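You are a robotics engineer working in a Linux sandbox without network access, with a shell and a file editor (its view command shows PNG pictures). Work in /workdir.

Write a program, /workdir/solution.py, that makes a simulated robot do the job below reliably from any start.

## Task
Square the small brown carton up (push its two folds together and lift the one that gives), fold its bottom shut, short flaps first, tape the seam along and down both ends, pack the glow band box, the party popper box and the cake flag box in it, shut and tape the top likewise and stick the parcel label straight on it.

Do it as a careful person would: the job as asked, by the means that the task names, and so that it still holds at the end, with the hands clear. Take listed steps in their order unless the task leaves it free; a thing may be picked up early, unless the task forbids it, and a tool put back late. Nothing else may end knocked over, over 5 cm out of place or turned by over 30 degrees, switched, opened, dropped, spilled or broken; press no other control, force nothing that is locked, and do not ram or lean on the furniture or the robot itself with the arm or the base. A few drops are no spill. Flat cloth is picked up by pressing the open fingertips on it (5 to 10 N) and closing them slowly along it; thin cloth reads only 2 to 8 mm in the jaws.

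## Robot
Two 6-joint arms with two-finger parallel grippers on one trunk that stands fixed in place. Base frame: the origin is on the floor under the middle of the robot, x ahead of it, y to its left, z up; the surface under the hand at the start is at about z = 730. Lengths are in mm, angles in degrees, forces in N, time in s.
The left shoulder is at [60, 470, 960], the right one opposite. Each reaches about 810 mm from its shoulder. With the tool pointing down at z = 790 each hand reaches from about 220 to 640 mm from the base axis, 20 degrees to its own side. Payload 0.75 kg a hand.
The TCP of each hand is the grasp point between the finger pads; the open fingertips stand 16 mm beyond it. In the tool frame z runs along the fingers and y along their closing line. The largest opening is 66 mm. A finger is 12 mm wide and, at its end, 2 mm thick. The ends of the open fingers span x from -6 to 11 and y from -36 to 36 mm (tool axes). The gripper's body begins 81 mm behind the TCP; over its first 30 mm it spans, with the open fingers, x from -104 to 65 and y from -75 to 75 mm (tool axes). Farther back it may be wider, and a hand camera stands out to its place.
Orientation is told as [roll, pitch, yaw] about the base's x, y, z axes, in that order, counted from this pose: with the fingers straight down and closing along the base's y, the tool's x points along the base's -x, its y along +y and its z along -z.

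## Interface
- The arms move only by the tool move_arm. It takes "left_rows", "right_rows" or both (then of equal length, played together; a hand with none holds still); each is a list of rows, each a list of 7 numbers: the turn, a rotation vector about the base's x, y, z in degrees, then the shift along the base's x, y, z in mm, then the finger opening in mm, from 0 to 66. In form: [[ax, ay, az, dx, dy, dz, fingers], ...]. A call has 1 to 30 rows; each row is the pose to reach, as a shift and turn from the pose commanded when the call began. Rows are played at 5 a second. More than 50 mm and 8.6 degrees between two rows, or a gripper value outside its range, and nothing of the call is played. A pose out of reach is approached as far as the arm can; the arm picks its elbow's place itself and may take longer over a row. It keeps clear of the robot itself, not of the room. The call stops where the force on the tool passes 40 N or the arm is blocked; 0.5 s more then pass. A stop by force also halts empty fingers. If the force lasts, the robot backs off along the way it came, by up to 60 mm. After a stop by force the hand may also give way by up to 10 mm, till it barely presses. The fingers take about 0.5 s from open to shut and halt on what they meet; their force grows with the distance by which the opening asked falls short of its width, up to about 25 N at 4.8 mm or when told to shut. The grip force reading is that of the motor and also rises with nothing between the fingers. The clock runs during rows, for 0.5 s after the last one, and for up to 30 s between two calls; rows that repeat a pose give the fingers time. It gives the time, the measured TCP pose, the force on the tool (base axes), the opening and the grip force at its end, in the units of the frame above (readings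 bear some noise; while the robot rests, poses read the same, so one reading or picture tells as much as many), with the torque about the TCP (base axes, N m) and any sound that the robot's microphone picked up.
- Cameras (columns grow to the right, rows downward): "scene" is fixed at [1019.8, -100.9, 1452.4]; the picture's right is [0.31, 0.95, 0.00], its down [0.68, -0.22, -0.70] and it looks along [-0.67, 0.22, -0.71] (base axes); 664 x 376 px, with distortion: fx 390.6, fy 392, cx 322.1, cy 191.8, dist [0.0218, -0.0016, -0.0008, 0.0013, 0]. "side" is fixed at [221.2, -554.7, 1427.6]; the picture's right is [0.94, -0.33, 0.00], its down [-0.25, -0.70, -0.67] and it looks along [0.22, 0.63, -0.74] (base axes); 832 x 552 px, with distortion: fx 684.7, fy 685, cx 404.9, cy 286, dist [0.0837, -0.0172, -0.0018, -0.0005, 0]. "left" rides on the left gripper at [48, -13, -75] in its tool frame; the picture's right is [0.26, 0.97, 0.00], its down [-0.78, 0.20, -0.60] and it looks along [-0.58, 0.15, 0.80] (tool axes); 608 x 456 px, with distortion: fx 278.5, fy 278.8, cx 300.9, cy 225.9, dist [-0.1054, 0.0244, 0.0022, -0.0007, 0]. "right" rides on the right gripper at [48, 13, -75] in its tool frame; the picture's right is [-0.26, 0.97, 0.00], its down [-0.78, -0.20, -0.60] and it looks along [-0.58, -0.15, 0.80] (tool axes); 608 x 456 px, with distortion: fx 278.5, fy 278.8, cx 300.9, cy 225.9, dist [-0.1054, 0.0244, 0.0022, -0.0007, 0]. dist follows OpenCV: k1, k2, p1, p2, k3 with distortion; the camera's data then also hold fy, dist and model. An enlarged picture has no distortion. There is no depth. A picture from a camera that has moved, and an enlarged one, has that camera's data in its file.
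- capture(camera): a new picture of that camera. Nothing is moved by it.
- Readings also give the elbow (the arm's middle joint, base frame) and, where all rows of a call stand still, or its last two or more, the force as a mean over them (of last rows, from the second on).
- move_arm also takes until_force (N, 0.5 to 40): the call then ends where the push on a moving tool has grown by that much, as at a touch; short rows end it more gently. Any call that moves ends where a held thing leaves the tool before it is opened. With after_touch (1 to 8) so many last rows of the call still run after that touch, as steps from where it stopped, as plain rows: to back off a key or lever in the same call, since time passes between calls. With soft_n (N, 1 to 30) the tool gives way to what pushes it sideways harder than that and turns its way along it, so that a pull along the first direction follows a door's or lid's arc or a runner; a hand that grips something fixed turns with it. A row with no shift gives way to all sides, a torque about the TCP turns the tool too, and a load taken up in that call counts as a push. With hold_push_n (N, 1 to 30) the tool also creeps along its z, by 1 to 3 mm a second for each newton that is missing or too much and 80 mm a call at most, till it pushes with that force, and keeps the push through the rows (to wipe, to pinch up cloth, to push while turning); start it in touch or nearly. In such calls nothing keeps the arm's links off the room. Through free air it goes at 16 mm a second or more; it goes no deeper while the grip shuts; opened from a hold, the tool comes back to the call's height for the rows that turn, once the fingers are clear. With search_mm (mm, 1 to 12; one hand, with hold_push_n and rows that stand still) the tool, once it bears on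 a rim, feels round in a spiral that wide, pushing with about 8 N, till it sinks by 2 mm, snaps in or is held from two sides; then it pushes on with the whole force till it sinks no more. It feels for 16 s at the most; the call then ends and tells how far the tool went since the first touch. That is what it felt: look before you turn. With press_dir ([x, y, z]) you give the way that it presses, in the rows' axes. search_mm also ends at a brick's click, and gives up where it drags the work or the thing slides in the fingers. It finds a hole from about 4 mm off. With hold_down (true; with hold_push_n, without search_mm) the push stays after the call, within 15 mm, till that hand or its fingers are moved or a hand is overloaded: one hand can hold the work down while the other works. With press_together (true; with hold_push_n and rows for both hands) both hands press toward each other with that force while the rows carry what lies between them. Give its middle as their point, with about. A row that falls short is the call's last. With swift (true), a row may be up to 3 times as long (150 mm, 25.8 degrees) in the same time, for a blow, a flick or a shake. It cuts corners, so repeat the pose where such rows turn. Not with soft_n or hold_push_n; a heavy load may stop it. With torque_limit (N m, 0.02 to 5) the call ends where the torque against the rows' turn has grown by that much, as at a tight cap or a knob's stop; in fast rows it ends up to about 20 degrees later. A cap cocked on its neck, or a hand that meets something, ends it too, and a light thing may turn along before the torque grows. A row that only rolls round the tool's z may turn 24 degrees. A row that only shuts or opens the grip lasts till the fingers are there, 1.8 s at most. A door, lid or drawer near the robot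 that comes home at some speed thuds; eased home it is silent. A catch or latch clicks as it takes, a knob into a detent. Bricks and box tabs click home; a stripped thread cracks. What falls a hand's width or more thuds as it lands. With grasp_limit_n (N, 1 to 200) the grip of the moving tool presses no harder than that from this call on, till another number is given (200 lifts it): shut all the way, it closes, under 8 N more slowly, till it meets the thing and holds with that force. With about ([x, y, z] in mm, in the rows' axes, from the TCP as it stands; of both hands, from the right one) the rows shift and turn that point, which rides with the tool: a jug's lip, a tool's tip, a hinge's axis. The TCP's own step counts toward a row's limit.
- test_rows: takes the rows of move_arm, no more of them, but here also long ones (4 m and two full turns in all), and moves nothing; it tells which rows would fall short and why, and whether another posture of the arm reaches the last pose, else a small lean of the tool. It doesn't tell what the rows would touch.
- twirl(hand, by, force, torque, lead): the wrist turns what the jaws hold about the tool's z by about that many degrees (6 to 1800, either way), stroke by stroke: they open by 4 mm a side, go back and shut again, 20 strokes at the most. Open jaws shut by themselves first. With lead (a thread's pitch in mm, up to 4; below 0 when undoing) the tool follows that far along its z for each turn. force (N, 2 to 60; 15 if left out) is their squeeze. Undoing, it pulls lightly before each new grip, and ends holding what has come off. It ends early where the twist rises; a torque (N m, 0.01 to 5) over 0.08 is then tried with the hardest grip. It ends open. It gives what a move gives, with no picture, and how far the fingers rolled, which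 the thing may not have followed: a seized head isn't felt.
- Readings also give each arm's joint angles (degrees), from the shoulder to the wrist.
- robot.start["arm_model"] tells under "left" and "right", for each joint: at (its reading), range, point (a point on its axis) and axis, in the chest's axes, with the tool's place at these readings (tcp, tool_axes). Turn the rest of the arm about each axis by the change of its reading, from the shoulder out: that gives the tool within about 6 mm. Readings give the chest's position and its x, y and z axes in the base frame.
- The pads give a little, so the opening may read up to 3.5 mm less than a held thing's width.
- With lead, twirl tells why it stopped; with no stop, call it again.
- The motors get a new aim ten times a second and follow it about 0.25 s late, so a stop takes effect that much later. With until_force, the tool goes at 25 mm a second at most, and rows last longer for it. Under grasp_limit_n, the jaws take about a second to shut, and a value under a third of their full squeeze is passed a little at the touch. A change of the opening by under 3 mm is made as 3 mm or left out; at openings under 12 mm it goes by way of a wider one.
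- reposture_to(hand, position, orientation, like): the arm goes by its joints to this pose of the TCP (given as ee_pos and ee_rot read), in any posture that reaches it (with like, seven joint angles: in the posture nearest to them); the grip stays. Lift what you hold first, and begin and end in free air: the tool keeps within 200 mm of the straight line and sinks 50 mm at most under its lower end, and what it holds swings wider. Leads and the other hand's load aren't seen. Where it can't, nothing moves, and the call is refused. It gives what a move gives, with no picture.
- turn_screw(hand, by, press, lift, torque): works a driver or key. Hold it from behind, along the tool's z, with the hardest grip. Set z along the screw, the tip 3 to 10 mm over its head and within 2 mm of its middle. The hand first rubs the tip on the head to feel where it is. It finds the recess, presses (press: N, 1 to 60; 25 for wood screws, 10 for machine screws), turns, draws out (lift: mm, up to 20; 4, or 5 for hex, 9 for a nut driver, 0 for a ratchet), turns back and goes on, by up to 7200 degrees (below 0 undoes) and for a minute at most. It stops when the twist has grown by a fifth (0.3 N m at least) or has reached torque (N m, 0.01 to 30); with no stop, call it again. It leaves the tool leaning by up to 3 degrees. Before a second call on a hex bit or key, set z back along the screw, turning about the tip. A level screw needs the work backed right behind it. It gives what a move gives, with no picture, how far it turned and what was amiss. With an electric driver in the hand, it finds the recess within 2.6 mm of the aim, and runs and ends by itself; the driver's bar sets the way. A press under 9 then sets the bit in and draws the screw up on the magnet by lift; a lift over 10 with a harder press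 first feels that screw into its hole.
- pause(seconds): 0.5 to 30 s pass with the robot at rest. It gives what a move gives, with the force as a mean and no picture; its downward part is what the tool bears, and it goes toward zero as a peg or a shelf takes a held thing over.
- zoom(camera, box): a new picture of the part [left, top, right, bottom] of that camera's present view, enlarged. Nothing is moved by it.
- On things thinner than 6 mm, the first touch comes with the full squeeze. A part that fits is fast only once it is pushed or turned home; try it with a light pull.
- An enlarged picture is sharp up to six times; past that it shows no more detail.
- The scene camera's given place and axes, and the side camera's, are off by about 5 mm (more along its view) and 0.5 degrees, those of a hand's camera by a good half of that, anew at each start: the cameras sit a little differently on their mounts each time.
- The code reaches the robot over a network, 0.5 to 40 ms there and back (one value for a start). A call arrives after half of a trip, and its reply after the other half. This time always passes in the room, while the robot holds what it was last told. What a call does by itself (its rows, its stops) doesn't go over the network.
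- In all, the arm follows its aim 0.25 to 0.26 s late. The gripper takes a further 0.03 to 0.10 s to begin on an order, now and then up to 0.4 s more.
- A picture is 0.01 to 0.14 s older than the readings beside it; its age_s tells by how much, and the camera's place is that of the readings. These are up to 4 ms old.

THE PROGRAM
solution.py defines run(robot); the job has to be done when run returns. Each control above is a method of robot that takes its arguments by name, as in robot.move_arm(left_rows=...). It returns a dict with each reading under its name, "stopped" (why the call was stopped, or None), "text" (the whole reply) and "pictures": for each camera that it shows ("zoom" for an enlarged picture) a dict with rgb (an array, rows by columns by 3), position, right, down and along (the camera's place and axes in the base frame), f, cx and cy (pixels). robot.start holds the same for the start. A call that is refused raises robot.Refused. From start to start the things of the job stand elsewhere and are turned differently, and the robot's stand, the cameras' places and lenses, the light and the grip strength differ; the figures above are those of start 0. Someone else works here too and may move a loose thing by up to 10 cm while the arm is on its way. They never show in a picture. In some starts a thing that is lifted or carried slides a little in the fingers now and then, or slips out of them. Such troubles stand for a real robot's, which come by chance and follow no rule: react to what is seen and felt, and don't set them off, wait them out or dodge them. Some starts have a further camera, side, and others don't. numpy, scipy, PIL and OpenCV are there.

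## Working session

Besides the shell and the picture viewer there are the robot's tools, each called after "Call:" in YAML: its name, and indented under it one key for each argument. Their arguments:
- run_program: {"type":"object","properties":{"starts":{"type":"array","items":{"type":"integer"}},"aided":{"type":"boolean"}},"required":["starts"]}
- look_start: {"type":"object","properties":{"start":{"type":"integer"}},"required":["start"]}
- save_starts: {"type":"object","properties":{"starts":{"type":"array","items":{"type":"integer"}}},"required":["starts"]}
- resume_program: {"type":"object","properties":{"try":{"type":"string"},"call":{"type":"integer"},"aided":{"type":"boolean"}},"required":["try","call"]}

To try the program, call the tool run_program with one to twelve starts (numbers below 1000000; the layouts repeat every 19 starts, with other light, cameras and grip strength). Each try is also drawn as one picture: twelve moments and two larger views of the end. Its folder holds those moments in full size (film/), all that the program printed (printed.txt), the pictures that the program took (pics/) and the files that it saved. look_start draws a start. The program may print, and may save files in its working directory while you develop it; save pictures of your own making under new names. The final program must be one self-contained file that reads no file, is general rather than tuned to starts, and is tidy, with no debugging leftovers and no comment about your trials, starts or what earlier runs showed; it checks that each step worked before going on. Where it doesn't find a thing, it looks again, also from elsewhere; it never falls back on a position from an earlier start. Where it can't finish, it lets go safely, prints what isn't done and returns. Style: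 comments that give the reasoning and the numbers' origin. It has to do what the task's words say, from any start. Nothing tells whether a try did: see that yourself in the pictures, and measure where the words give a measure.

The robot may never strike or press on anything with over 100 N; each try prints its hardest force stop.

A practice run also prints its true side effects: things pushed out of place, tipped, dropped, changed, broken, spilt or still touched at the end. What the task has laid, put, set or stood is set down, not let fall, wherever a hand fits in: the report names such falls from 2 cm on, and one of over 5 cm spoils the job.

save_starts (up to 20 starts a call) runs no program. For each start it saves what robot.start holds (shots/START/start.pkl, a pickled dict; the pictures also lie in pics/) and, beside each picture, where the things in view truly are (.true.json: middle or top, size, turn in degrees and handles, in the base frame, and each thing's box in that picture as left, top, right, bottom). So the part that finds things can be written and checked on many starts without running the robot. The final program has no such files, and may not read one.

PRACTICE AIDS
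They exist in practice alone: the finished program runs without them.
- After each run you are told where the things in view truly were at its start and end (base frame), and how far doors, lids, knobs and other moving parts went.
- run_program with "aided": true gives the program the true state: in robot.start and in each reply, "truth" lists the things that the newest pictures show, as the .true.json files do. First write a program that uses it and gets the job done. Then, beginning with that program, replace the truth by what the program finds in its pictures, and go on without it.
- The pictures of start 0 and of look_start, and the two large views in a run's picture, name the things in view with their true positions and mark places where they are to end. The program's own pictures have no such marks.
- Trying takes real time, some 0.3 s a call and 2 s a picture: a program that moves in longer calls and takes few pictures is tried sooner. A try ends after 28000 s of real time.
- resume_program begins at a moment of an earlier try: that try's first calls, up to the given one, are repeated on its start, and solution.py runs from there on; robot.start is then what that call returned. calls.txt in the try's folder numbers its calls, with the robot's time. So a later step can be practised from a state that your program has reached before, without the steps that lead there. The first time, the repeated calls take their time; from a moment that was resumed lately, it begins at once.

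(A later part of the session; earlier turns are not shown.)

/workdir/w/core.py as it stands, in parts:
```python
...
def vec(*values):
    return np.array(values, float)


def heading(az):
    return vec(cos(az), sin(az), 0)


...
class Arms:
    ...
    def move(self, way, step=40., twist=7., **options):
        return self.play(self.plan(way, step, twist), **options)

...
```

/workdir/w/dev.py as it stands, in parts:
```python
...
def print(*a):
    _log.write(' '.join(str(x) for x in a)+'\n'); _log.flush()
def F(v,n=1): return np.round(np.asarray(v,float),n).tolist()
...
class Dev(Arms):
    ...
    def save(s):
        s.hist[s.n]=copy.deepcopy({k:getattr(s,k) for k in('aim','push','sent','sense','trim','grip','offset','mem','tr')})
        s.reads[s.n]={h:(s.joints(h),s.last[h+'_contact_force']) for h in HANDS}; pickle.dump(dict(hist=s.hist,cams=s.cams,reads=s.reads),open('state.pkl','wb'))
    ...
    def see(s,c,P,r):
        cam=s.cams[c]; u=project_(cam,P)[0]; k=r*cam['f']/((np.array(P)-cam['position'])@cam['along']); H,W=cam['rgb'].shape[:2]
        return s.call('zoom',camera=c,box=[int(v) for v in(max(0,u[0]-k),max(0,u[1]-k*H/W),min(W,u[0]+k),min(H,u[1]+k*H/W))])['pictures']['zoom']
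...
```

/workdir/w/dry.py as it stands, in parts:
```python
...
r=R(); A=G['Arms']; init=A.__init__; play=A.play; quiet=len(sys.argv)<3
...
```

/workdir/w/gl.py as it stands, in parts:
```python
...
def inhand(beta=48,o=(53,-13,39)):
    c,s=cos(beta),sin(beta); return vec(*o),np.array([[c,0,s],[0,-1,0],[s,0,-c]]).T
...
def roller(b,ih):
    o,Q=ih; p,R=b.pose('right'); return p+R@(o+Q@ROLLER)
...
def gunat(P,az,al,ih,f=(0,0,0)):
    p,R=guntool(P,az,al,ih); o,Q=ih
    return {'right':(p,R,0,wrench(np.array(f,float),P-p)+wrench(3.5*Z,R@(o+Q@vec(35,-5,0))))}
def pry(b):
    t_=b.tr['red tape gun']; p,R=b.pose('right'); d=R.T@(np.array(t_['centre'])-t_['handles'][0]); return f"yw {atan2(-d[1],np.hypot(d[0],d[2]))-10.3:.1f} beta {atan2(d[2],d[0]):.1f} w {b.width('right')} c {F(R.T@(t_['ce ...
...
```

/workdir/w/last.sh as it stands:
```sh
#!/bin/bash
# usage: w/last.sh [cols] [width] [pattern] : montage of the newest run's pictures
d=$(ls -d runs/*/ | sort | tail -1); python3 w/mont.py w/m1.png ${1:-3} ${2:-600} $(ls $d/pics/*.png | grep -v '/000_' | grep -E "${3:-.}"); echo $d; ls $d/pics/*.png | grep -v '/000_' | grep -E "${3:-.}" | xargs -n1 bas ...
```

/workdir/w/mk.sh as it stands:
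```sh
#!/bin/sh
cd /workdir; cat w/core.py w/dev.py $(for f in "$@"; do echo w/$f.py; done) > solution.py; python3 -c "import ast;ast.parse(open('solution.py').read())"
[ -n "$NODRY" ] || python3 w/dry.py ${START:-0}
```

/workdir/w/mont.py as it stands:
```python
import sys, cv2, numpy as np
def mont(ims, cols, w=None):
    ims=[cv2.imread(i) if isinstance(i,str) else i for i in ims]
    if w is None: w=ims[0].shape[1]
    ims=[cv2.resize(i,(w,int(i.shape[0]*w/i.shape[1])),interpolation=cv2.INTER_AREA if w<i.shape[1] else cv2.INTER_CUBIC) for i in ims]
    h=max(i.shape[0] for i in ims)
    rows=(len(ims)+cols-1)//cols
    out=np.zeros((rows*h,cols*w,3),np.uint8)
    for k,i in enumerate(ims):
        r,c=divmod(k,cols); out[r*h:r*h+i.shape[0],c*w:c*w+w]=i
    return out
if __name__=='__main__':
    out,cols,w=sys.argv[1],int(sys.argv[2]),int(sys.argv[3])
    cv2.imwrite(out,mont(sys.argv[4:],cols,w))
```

View /workdir/w/m1.png

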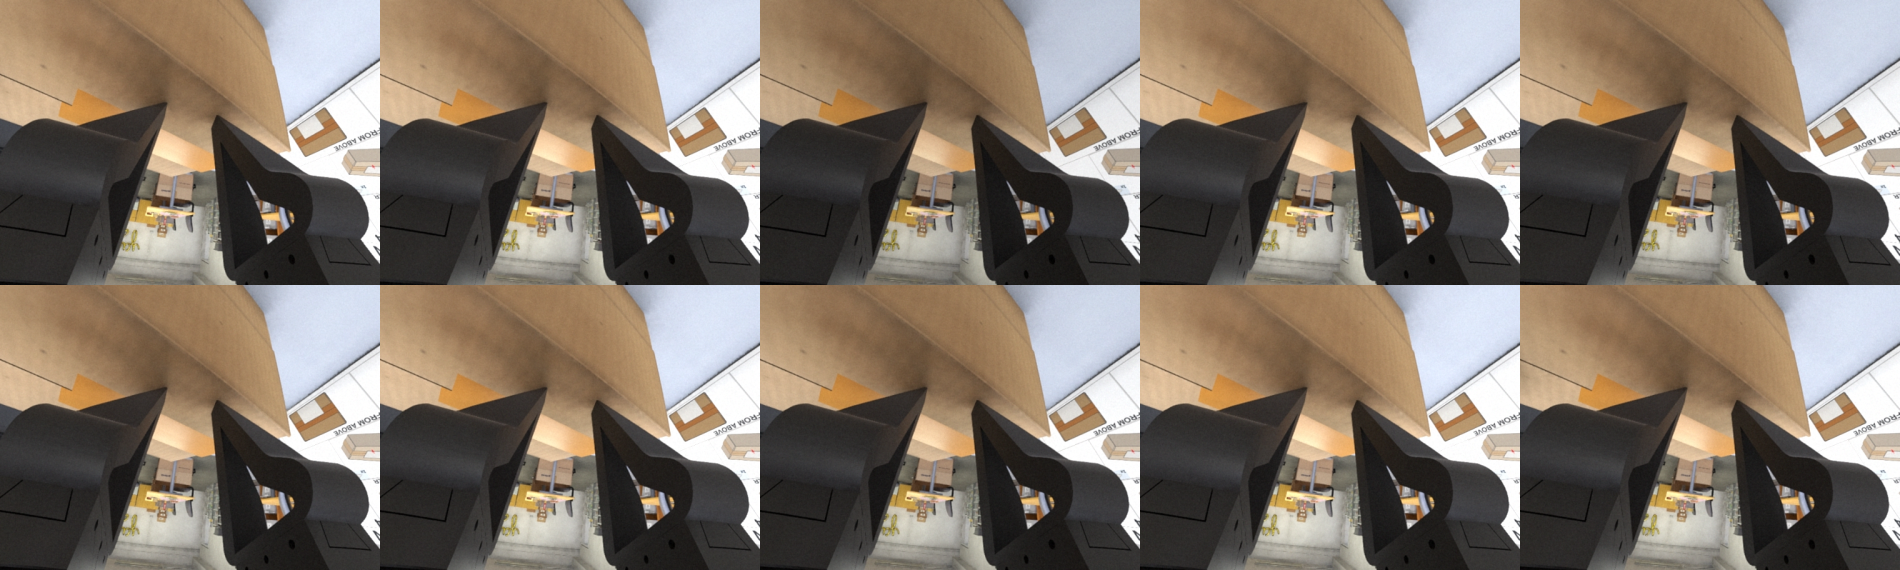

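```bash
cd /workdir; python3 - <<'E'
from PIL import Image
import glob
fs=sorted(glob.glob('runs/046_start0/pics/*_scene.png')); fs=[f for f in fs if '/000' not in f]
m=Image.new('RGB',(1800,1200))
for i,f in enumerate([fs[k] for k in(0,1,3,5,6,9)]):
    a=Image.open(f).crop((195,70,345,220)).resize((600,600),Image.BICUBIC); m.paste(a,(600*(i%3),600*(i//3)))
m.resize((1500,1000)).save('w/m1.png')
E
```

```text
(no output)
```

View /workdir/w/m1.png

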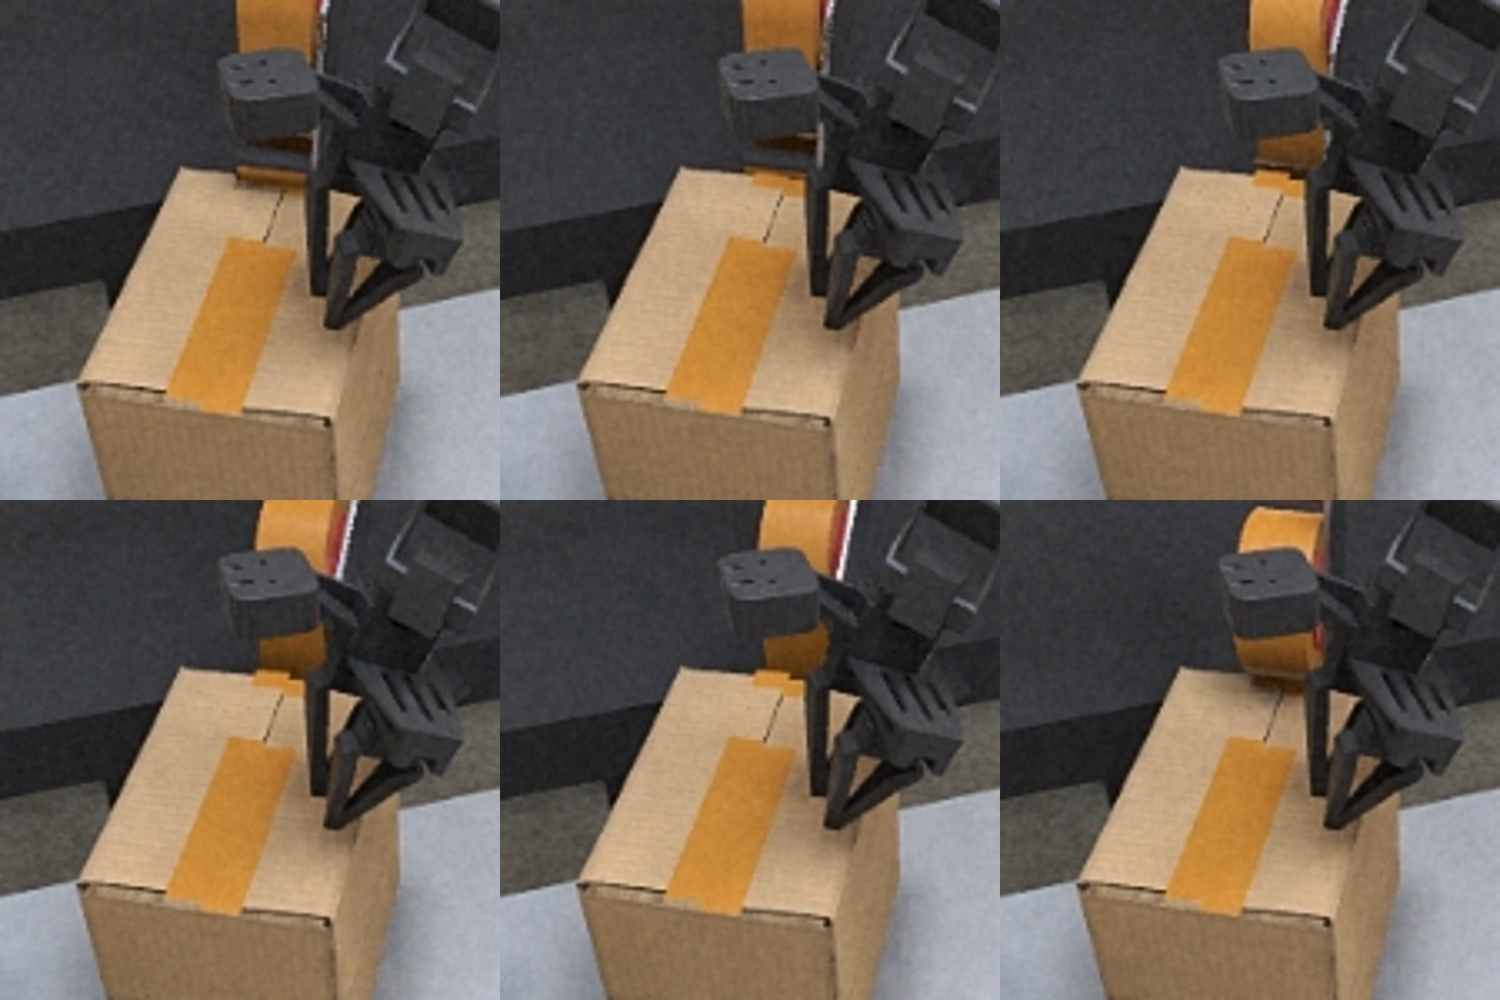

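```bash
cd /workdir
cat > w/e30.py <<'E'
def run(robot):
    b=Dev(robot,resume=('043_start0',193)); c=vec(375,2,856); az=153; u=heading(az); v=heading(az-90)
    b.ih=ih=inhand(48.5,(48,-12.5,41)); T=c+64*Z; E=c+113.7*u+52*Z
    def st(t,P=None):
        b.see('scene',T+60*u+30*Z,130); r=roller(b,ih)-c; t_=b.tr['carton']
        print(f'#{b.n}',t,'roller',F([r@u,r@v,r[2]]),'Mv',F(b.last['right_moment']@v,2),pry(b),t_['centre'])
    at=lambda P,al,f=(0,0,0):gunat(P,az,al,ih,f)
    for z in(30,50,70,90,120):
        b.move([at(T+45*u+z*Z,30)],step=5); st(f'up {z}')
    b.move([at(T+45*u+5*Z,60)],step=10); b.move([at(T+35*u,70,-8*Z)],step=3);  b.move([at(T+60*u,70,-8*Z)],step=3); st('again')
    for al in(100,115,130):
        b.move([at(T+75*u+12*Z,al)],step=4,twist=3); st(f'al {al}')
E
w/mk.sh gl e30
```

```text
  call 200 right: |q4| 79 margin 36 dist 576 [ 94.  34.  48. -66.  80.   7.]
  call 202 right: |q4| 80 margin 34 dist 590 [ 94.  36.  38. -65.  83.   0.]
  call 204 right: |q4| 62 margin 36 dist 585 [ 79.  20.  65. -38.  62.  12.]
dry ok 20
```

Call:
resume_program:
  try: "043_start0"
  call: 193
  aided: true

```text
start 0: the program ran to its end; ended at 354 s after 20 calls; force stops 0; side effects: ship gun is still touched; picture: runs/047_start0/film.png
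truly, at the start (base frame, mm): small brown carton middle [415.0, 80.0, 732.0], turned -111.0 degrees; glow band box middle [407.0, -246.0, 757.0], turned -5.0 degrees; small brown carton inside top [373.0, 96.0, 808.0], turned -111.0 degrees; party popper box middle [438.0, 362.0, 760.0], turned -93.0 degrees; cake flag box middle [353.0, 366.0, 755.0], turned -93.0 degrees; parcel label middle [553.0, 355.0, 814.0], turned -93.0 degrees; small brown carton back wall middle [361.0, -60.0, 741.0], turned to 178.0 degrees (shut 90.0, open 0.0); small brown carton right wall middle [348.0, -93.0, 734.0], turned to 2.0 degrees (shut 90.0, open 0.0); small brown carton back bottom flap middle [278.0, -28.0, 741.0], turned to 0.0 degrees (shut 90.0, open 0.0); small brown carton back top flap middle [444.0, -92.0, 741.0], turned to 0.0 degrees (shut 90.0, open 0.0); small brown carton right bottom flap middle [269.0, -62.0, 734.0], turned to -0.0 degrees (shut 90.0, open 0.0); small brown carton right top flap middle [427.0, -124.0, 734.0], turned to -0.0 degrees (shut 90.0, open 0.0); order board middle [478.0, 360.0, 734.0], turned -93.0 degrees; label feeder middle [579.0, 354.0, 776.0], turned -93.0 degrees; yellow birthday t-shirt middle [400.0, 619.0, 758.0], its own corners (two of the hem, then the upper outer ends) [[337.0, 637.0, 732.0], [366.0, 550.0, 732.0], [396.0, 523.0, 731.0], [356.0, 701.0, 731.0]], the middle of its top edge [500.0, 598.0, 732.0], 20% lying open; small brown carton front bottom flap middle [332.0, 112.0, 732.0], turned to 0.0 degrees (shut 90.0, open 0.0)
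truly, at the end (base frame, mm): small brown carton middle [341.0, -67.0, 856.0], turned -27.0 degrees; glow band box middle [407.0, -246.0, 757.0], turned -5.0 degrees; small brown carton inside top [376.0, 1.0, 901.0], turned -27.0 degrees; party popper box middle [438.0, 362.0, 760.0], turned -93.0 degrees; cake flag box middle [353.0, 366.0, 755.0], turned -93.0 degrees; parcel label middle [553.0, 355.0, 814.0], turned -93.0 degrees; red tape gun middle [422.0, -21.0, 1006.0], turned 156.0 degrees; small brown carton right bottom flap middle [445.0, -33.0, 899.0], turned to 97.0 degrees (shut 90.0, open 0.0); small brown carton back bottom flap middle [399.0, 32.0, 907.0], turned to 90.5 degrees (shut 90.0, open 0.0); small brown carton front bottom flap middle [358.0, -33.0, 907.0], turned to 90.4 degrees (shut 90.0, open 0.0); small brown carton right wall middle [478.0, -52.0, 856.0], turned to 87.4 degrees (shut 90.0, open 0.0); small brown carton left bottom flap middle [312.0, 32.0, 898.0], turned to 97.9 degrees (shut 90.0, open 0.0); small brown carton back wall middle [417.0, 66.0, 856.0], turned to 92.6 degrees (shut 90.0, open 0.0); small brown carton left wall middle [279.0, 51.0, 856.0], turned to 87.4 degrees (shut 90.0, open 0.0); small brown carton right top flap middle [478.0, -52.0, 772.0], turned to -0.0 degrees (shut 90.0, open 0.0); small brown carton back top flap middle [416.0, 66.0, 768.0], turned to 0.9 degrees (shut 90.0, open 0.0)
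truly, parts that move: small brown carton back wall turns from 90 (shut) to 0 (open) degrees: 178 at the start, 92.6 to 178 on the way, 92.6 at the end; small brown carton right wall turns from 90 (shut) to 0 (open) degrees: 2 at the start, 2 to 87.4 on the way, 87.4 at the end; small brown carton back bottom flap turns from 90 (shut) to 0 (open) degrees: 0 at the start, 0 to 90.5 on the way, 90.5 at the end; small brown carton back top flap turns from 90 (shut) to 0 (open) degrees: 0 at the start, 0 to 1.1 on the way, 0.9 at the end; small brown carton right bottom flap turns from 90 (shut) to 0 (open) degrees: -0 at the start, -0 to 97 on the way, 97 at the end; small brown carton right top flap turns from 90 (shut) to 0 (open) degrees: -0 at the start, -0 to -0 on the way, -0 at the end; small brown carton front bottom flap turns from 90 (shut) to 0 (open) degrees: 0 at the start, 0 to 90.5 on the way, 90.4 at the end; small brown carton left bottom flap turns from 90 (shut) to 0 (open) degrees: 97.9 at the start, 97.9 to 97.9 on the way, 97.9 at the end
```

```bash
cd /workdir; cat runs/047_start0/log.txt; w/last.sh 3 520 zoom
```

```text
#195 up 30 roller [50.1, -0.6, 95.0] Mv 0.33 yw 0.3 beta 47.3 w 21.8 c [51.0, -13.0, 43.0] [341.0, -67.0, 856.0]
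#197 up 50 roller [50.6, -0.1, 116.2] Mv 0.31 yw 0.0 beta 46.9 w 21.8 c [50.0, -13.0, 42.0] [341.0, -67.0, 856.0]
#199 up 70 roller [50.3, 0.8, 134.4] Mv 0.31 yw 0.1 beta 47.5 w 21.8 c [50.0, -13.0, 43.0] [341.0, -67.0, 856.0]
#200 SOUND heard: snap
#201 up 90 roller [49.4, -0.0, 154.8] Mv 0.34 yw -0.0 beta 47.1 w 21.8 c [51.0, -13.0, 43.0] [341.0, -67.0, 856.0]
#203 up 120 roller [49.3, -2.7, 185.7] Mv 0.26 yw 0.1 beta 47.4 w 21.8 c [50.0, -13.0, 43.0] [341.0, -67.0, 856.0]
#205 SOUND heard: rip
#206 SOUND heard: rip
#207 again roller [59.0, -1.5, 69.9] Mv -0.1 yw 0.2 beta 46.7 w 21.8 c [52.0, -13.0, 44.0] [341.0, -67.0, 856.0]
#209 al 100 roller [75.4, 0.6, 83.2] Mv -0.03 yw 0.1 beta 46.9 w 21.8 c [53.0, -13.0, 47.0] [341.0, -67.0, 856.0]
#211 al 115 roller [71.9, 0.8, 81.4] Mv -0.21 yw 0.3 beta 46.3 w 21.8 c [53.0, -14.0, 47.0] [341.0, -67.0, 856.0]
#213 al 130 roller [71.3, -0.0, 78.9] Mv -0.37 yw -0.2 beta 46.1 w 21.8 c [53.0, -14.0, 48.0] [341.0, -67.0, 856.0]
runs/047_start0/
237_zoom.png 239_zoom.png 241_zoom.png 243_zoom.png 245_zoom.png 247_zoom.png 252_zoom.png 254_zoom.png 256_zoom.png 258_zoom.png 
```

View /workdir/w/m1.png

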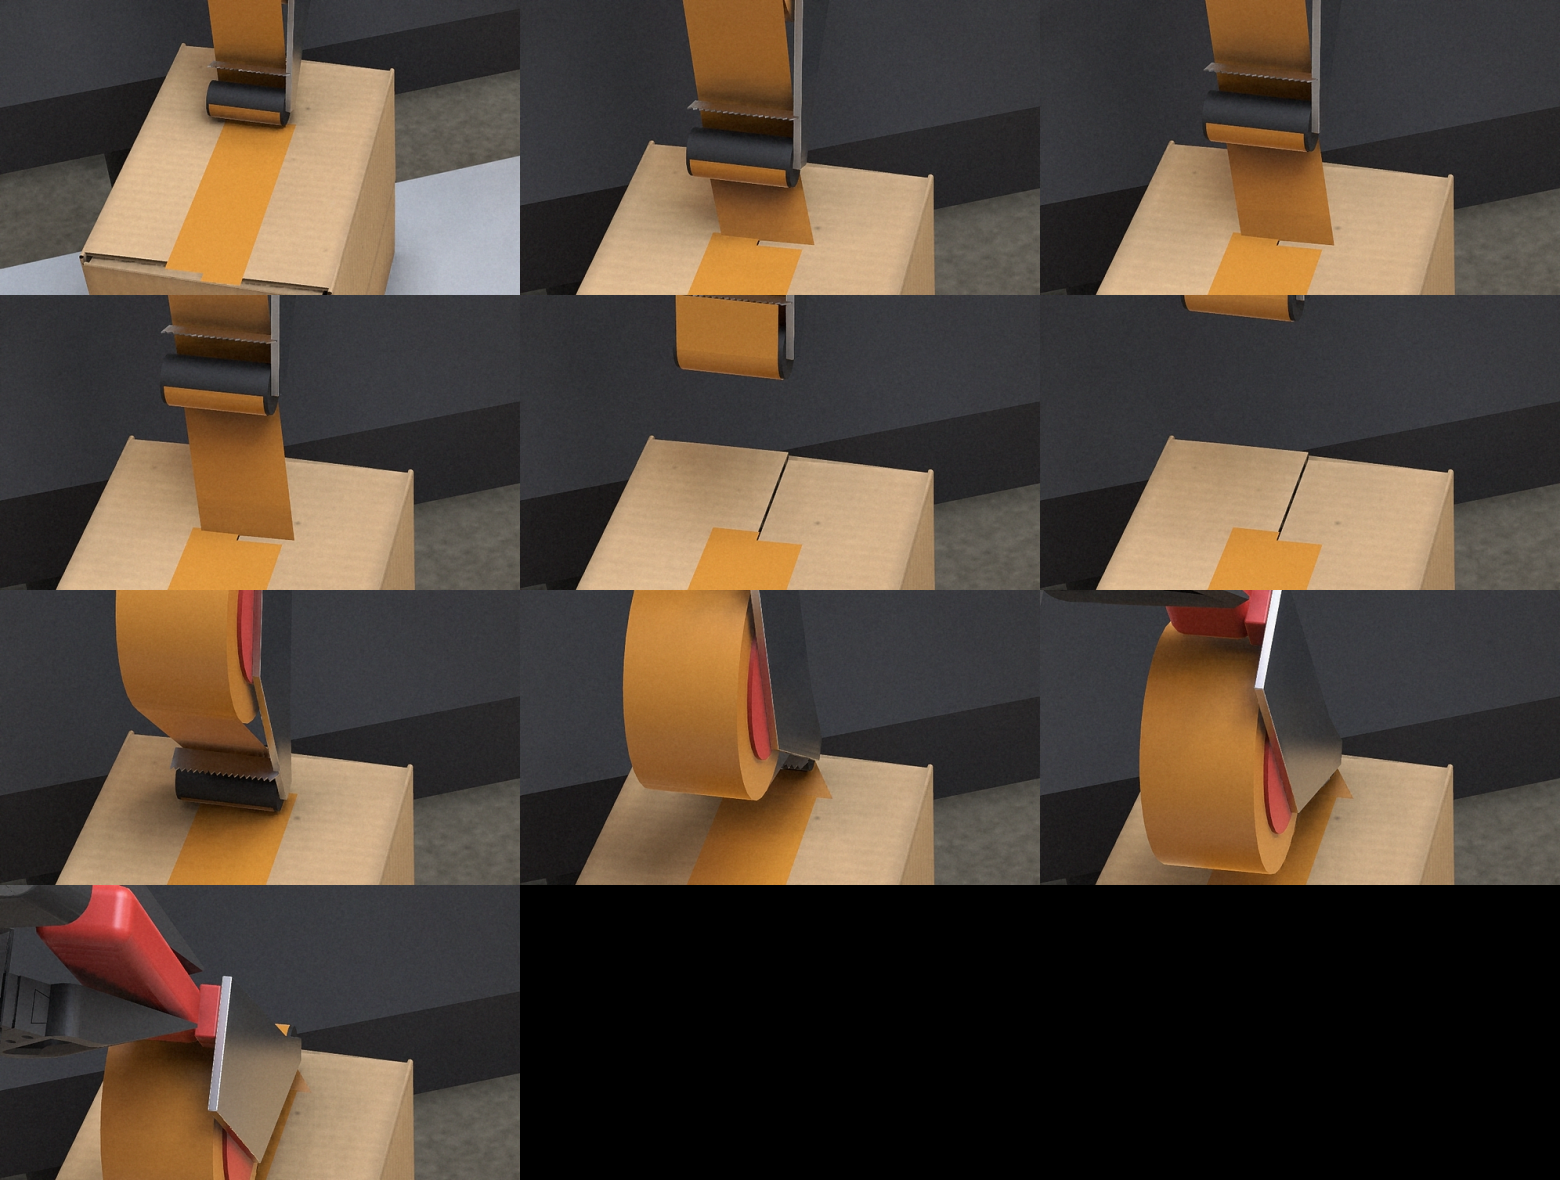

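```bash
cd /workdir; ls w; ls runs | tail -5
```

```text
an1.py
an2.py
an3.py
an4.py
an5.py
base.py
bot.py
col.py
core.py
dev.py
dry.py
e1.py
e10.py
e11.py
e12.py
e13.py
e14.py
e15.py
e16.py
e17.py
e18.py
e19.py
e2.py
e20.py
e21.py
e22.py
e23.py
e24.py
e25.py
e26.py
e27.py
e28.py
e29.py
e3.py
e30.py
e4.py
e5.py
e6.py
e7.py
e8.py
e9.py
fl.py
gl.py
gunlib.py
last.sh
lay.py
m1.png
m2.png
mk.sh
mont.py
ortho.py
rl.py
sfm.py
043_start0
044_start0
045_start0
046_start0
047_start0
```

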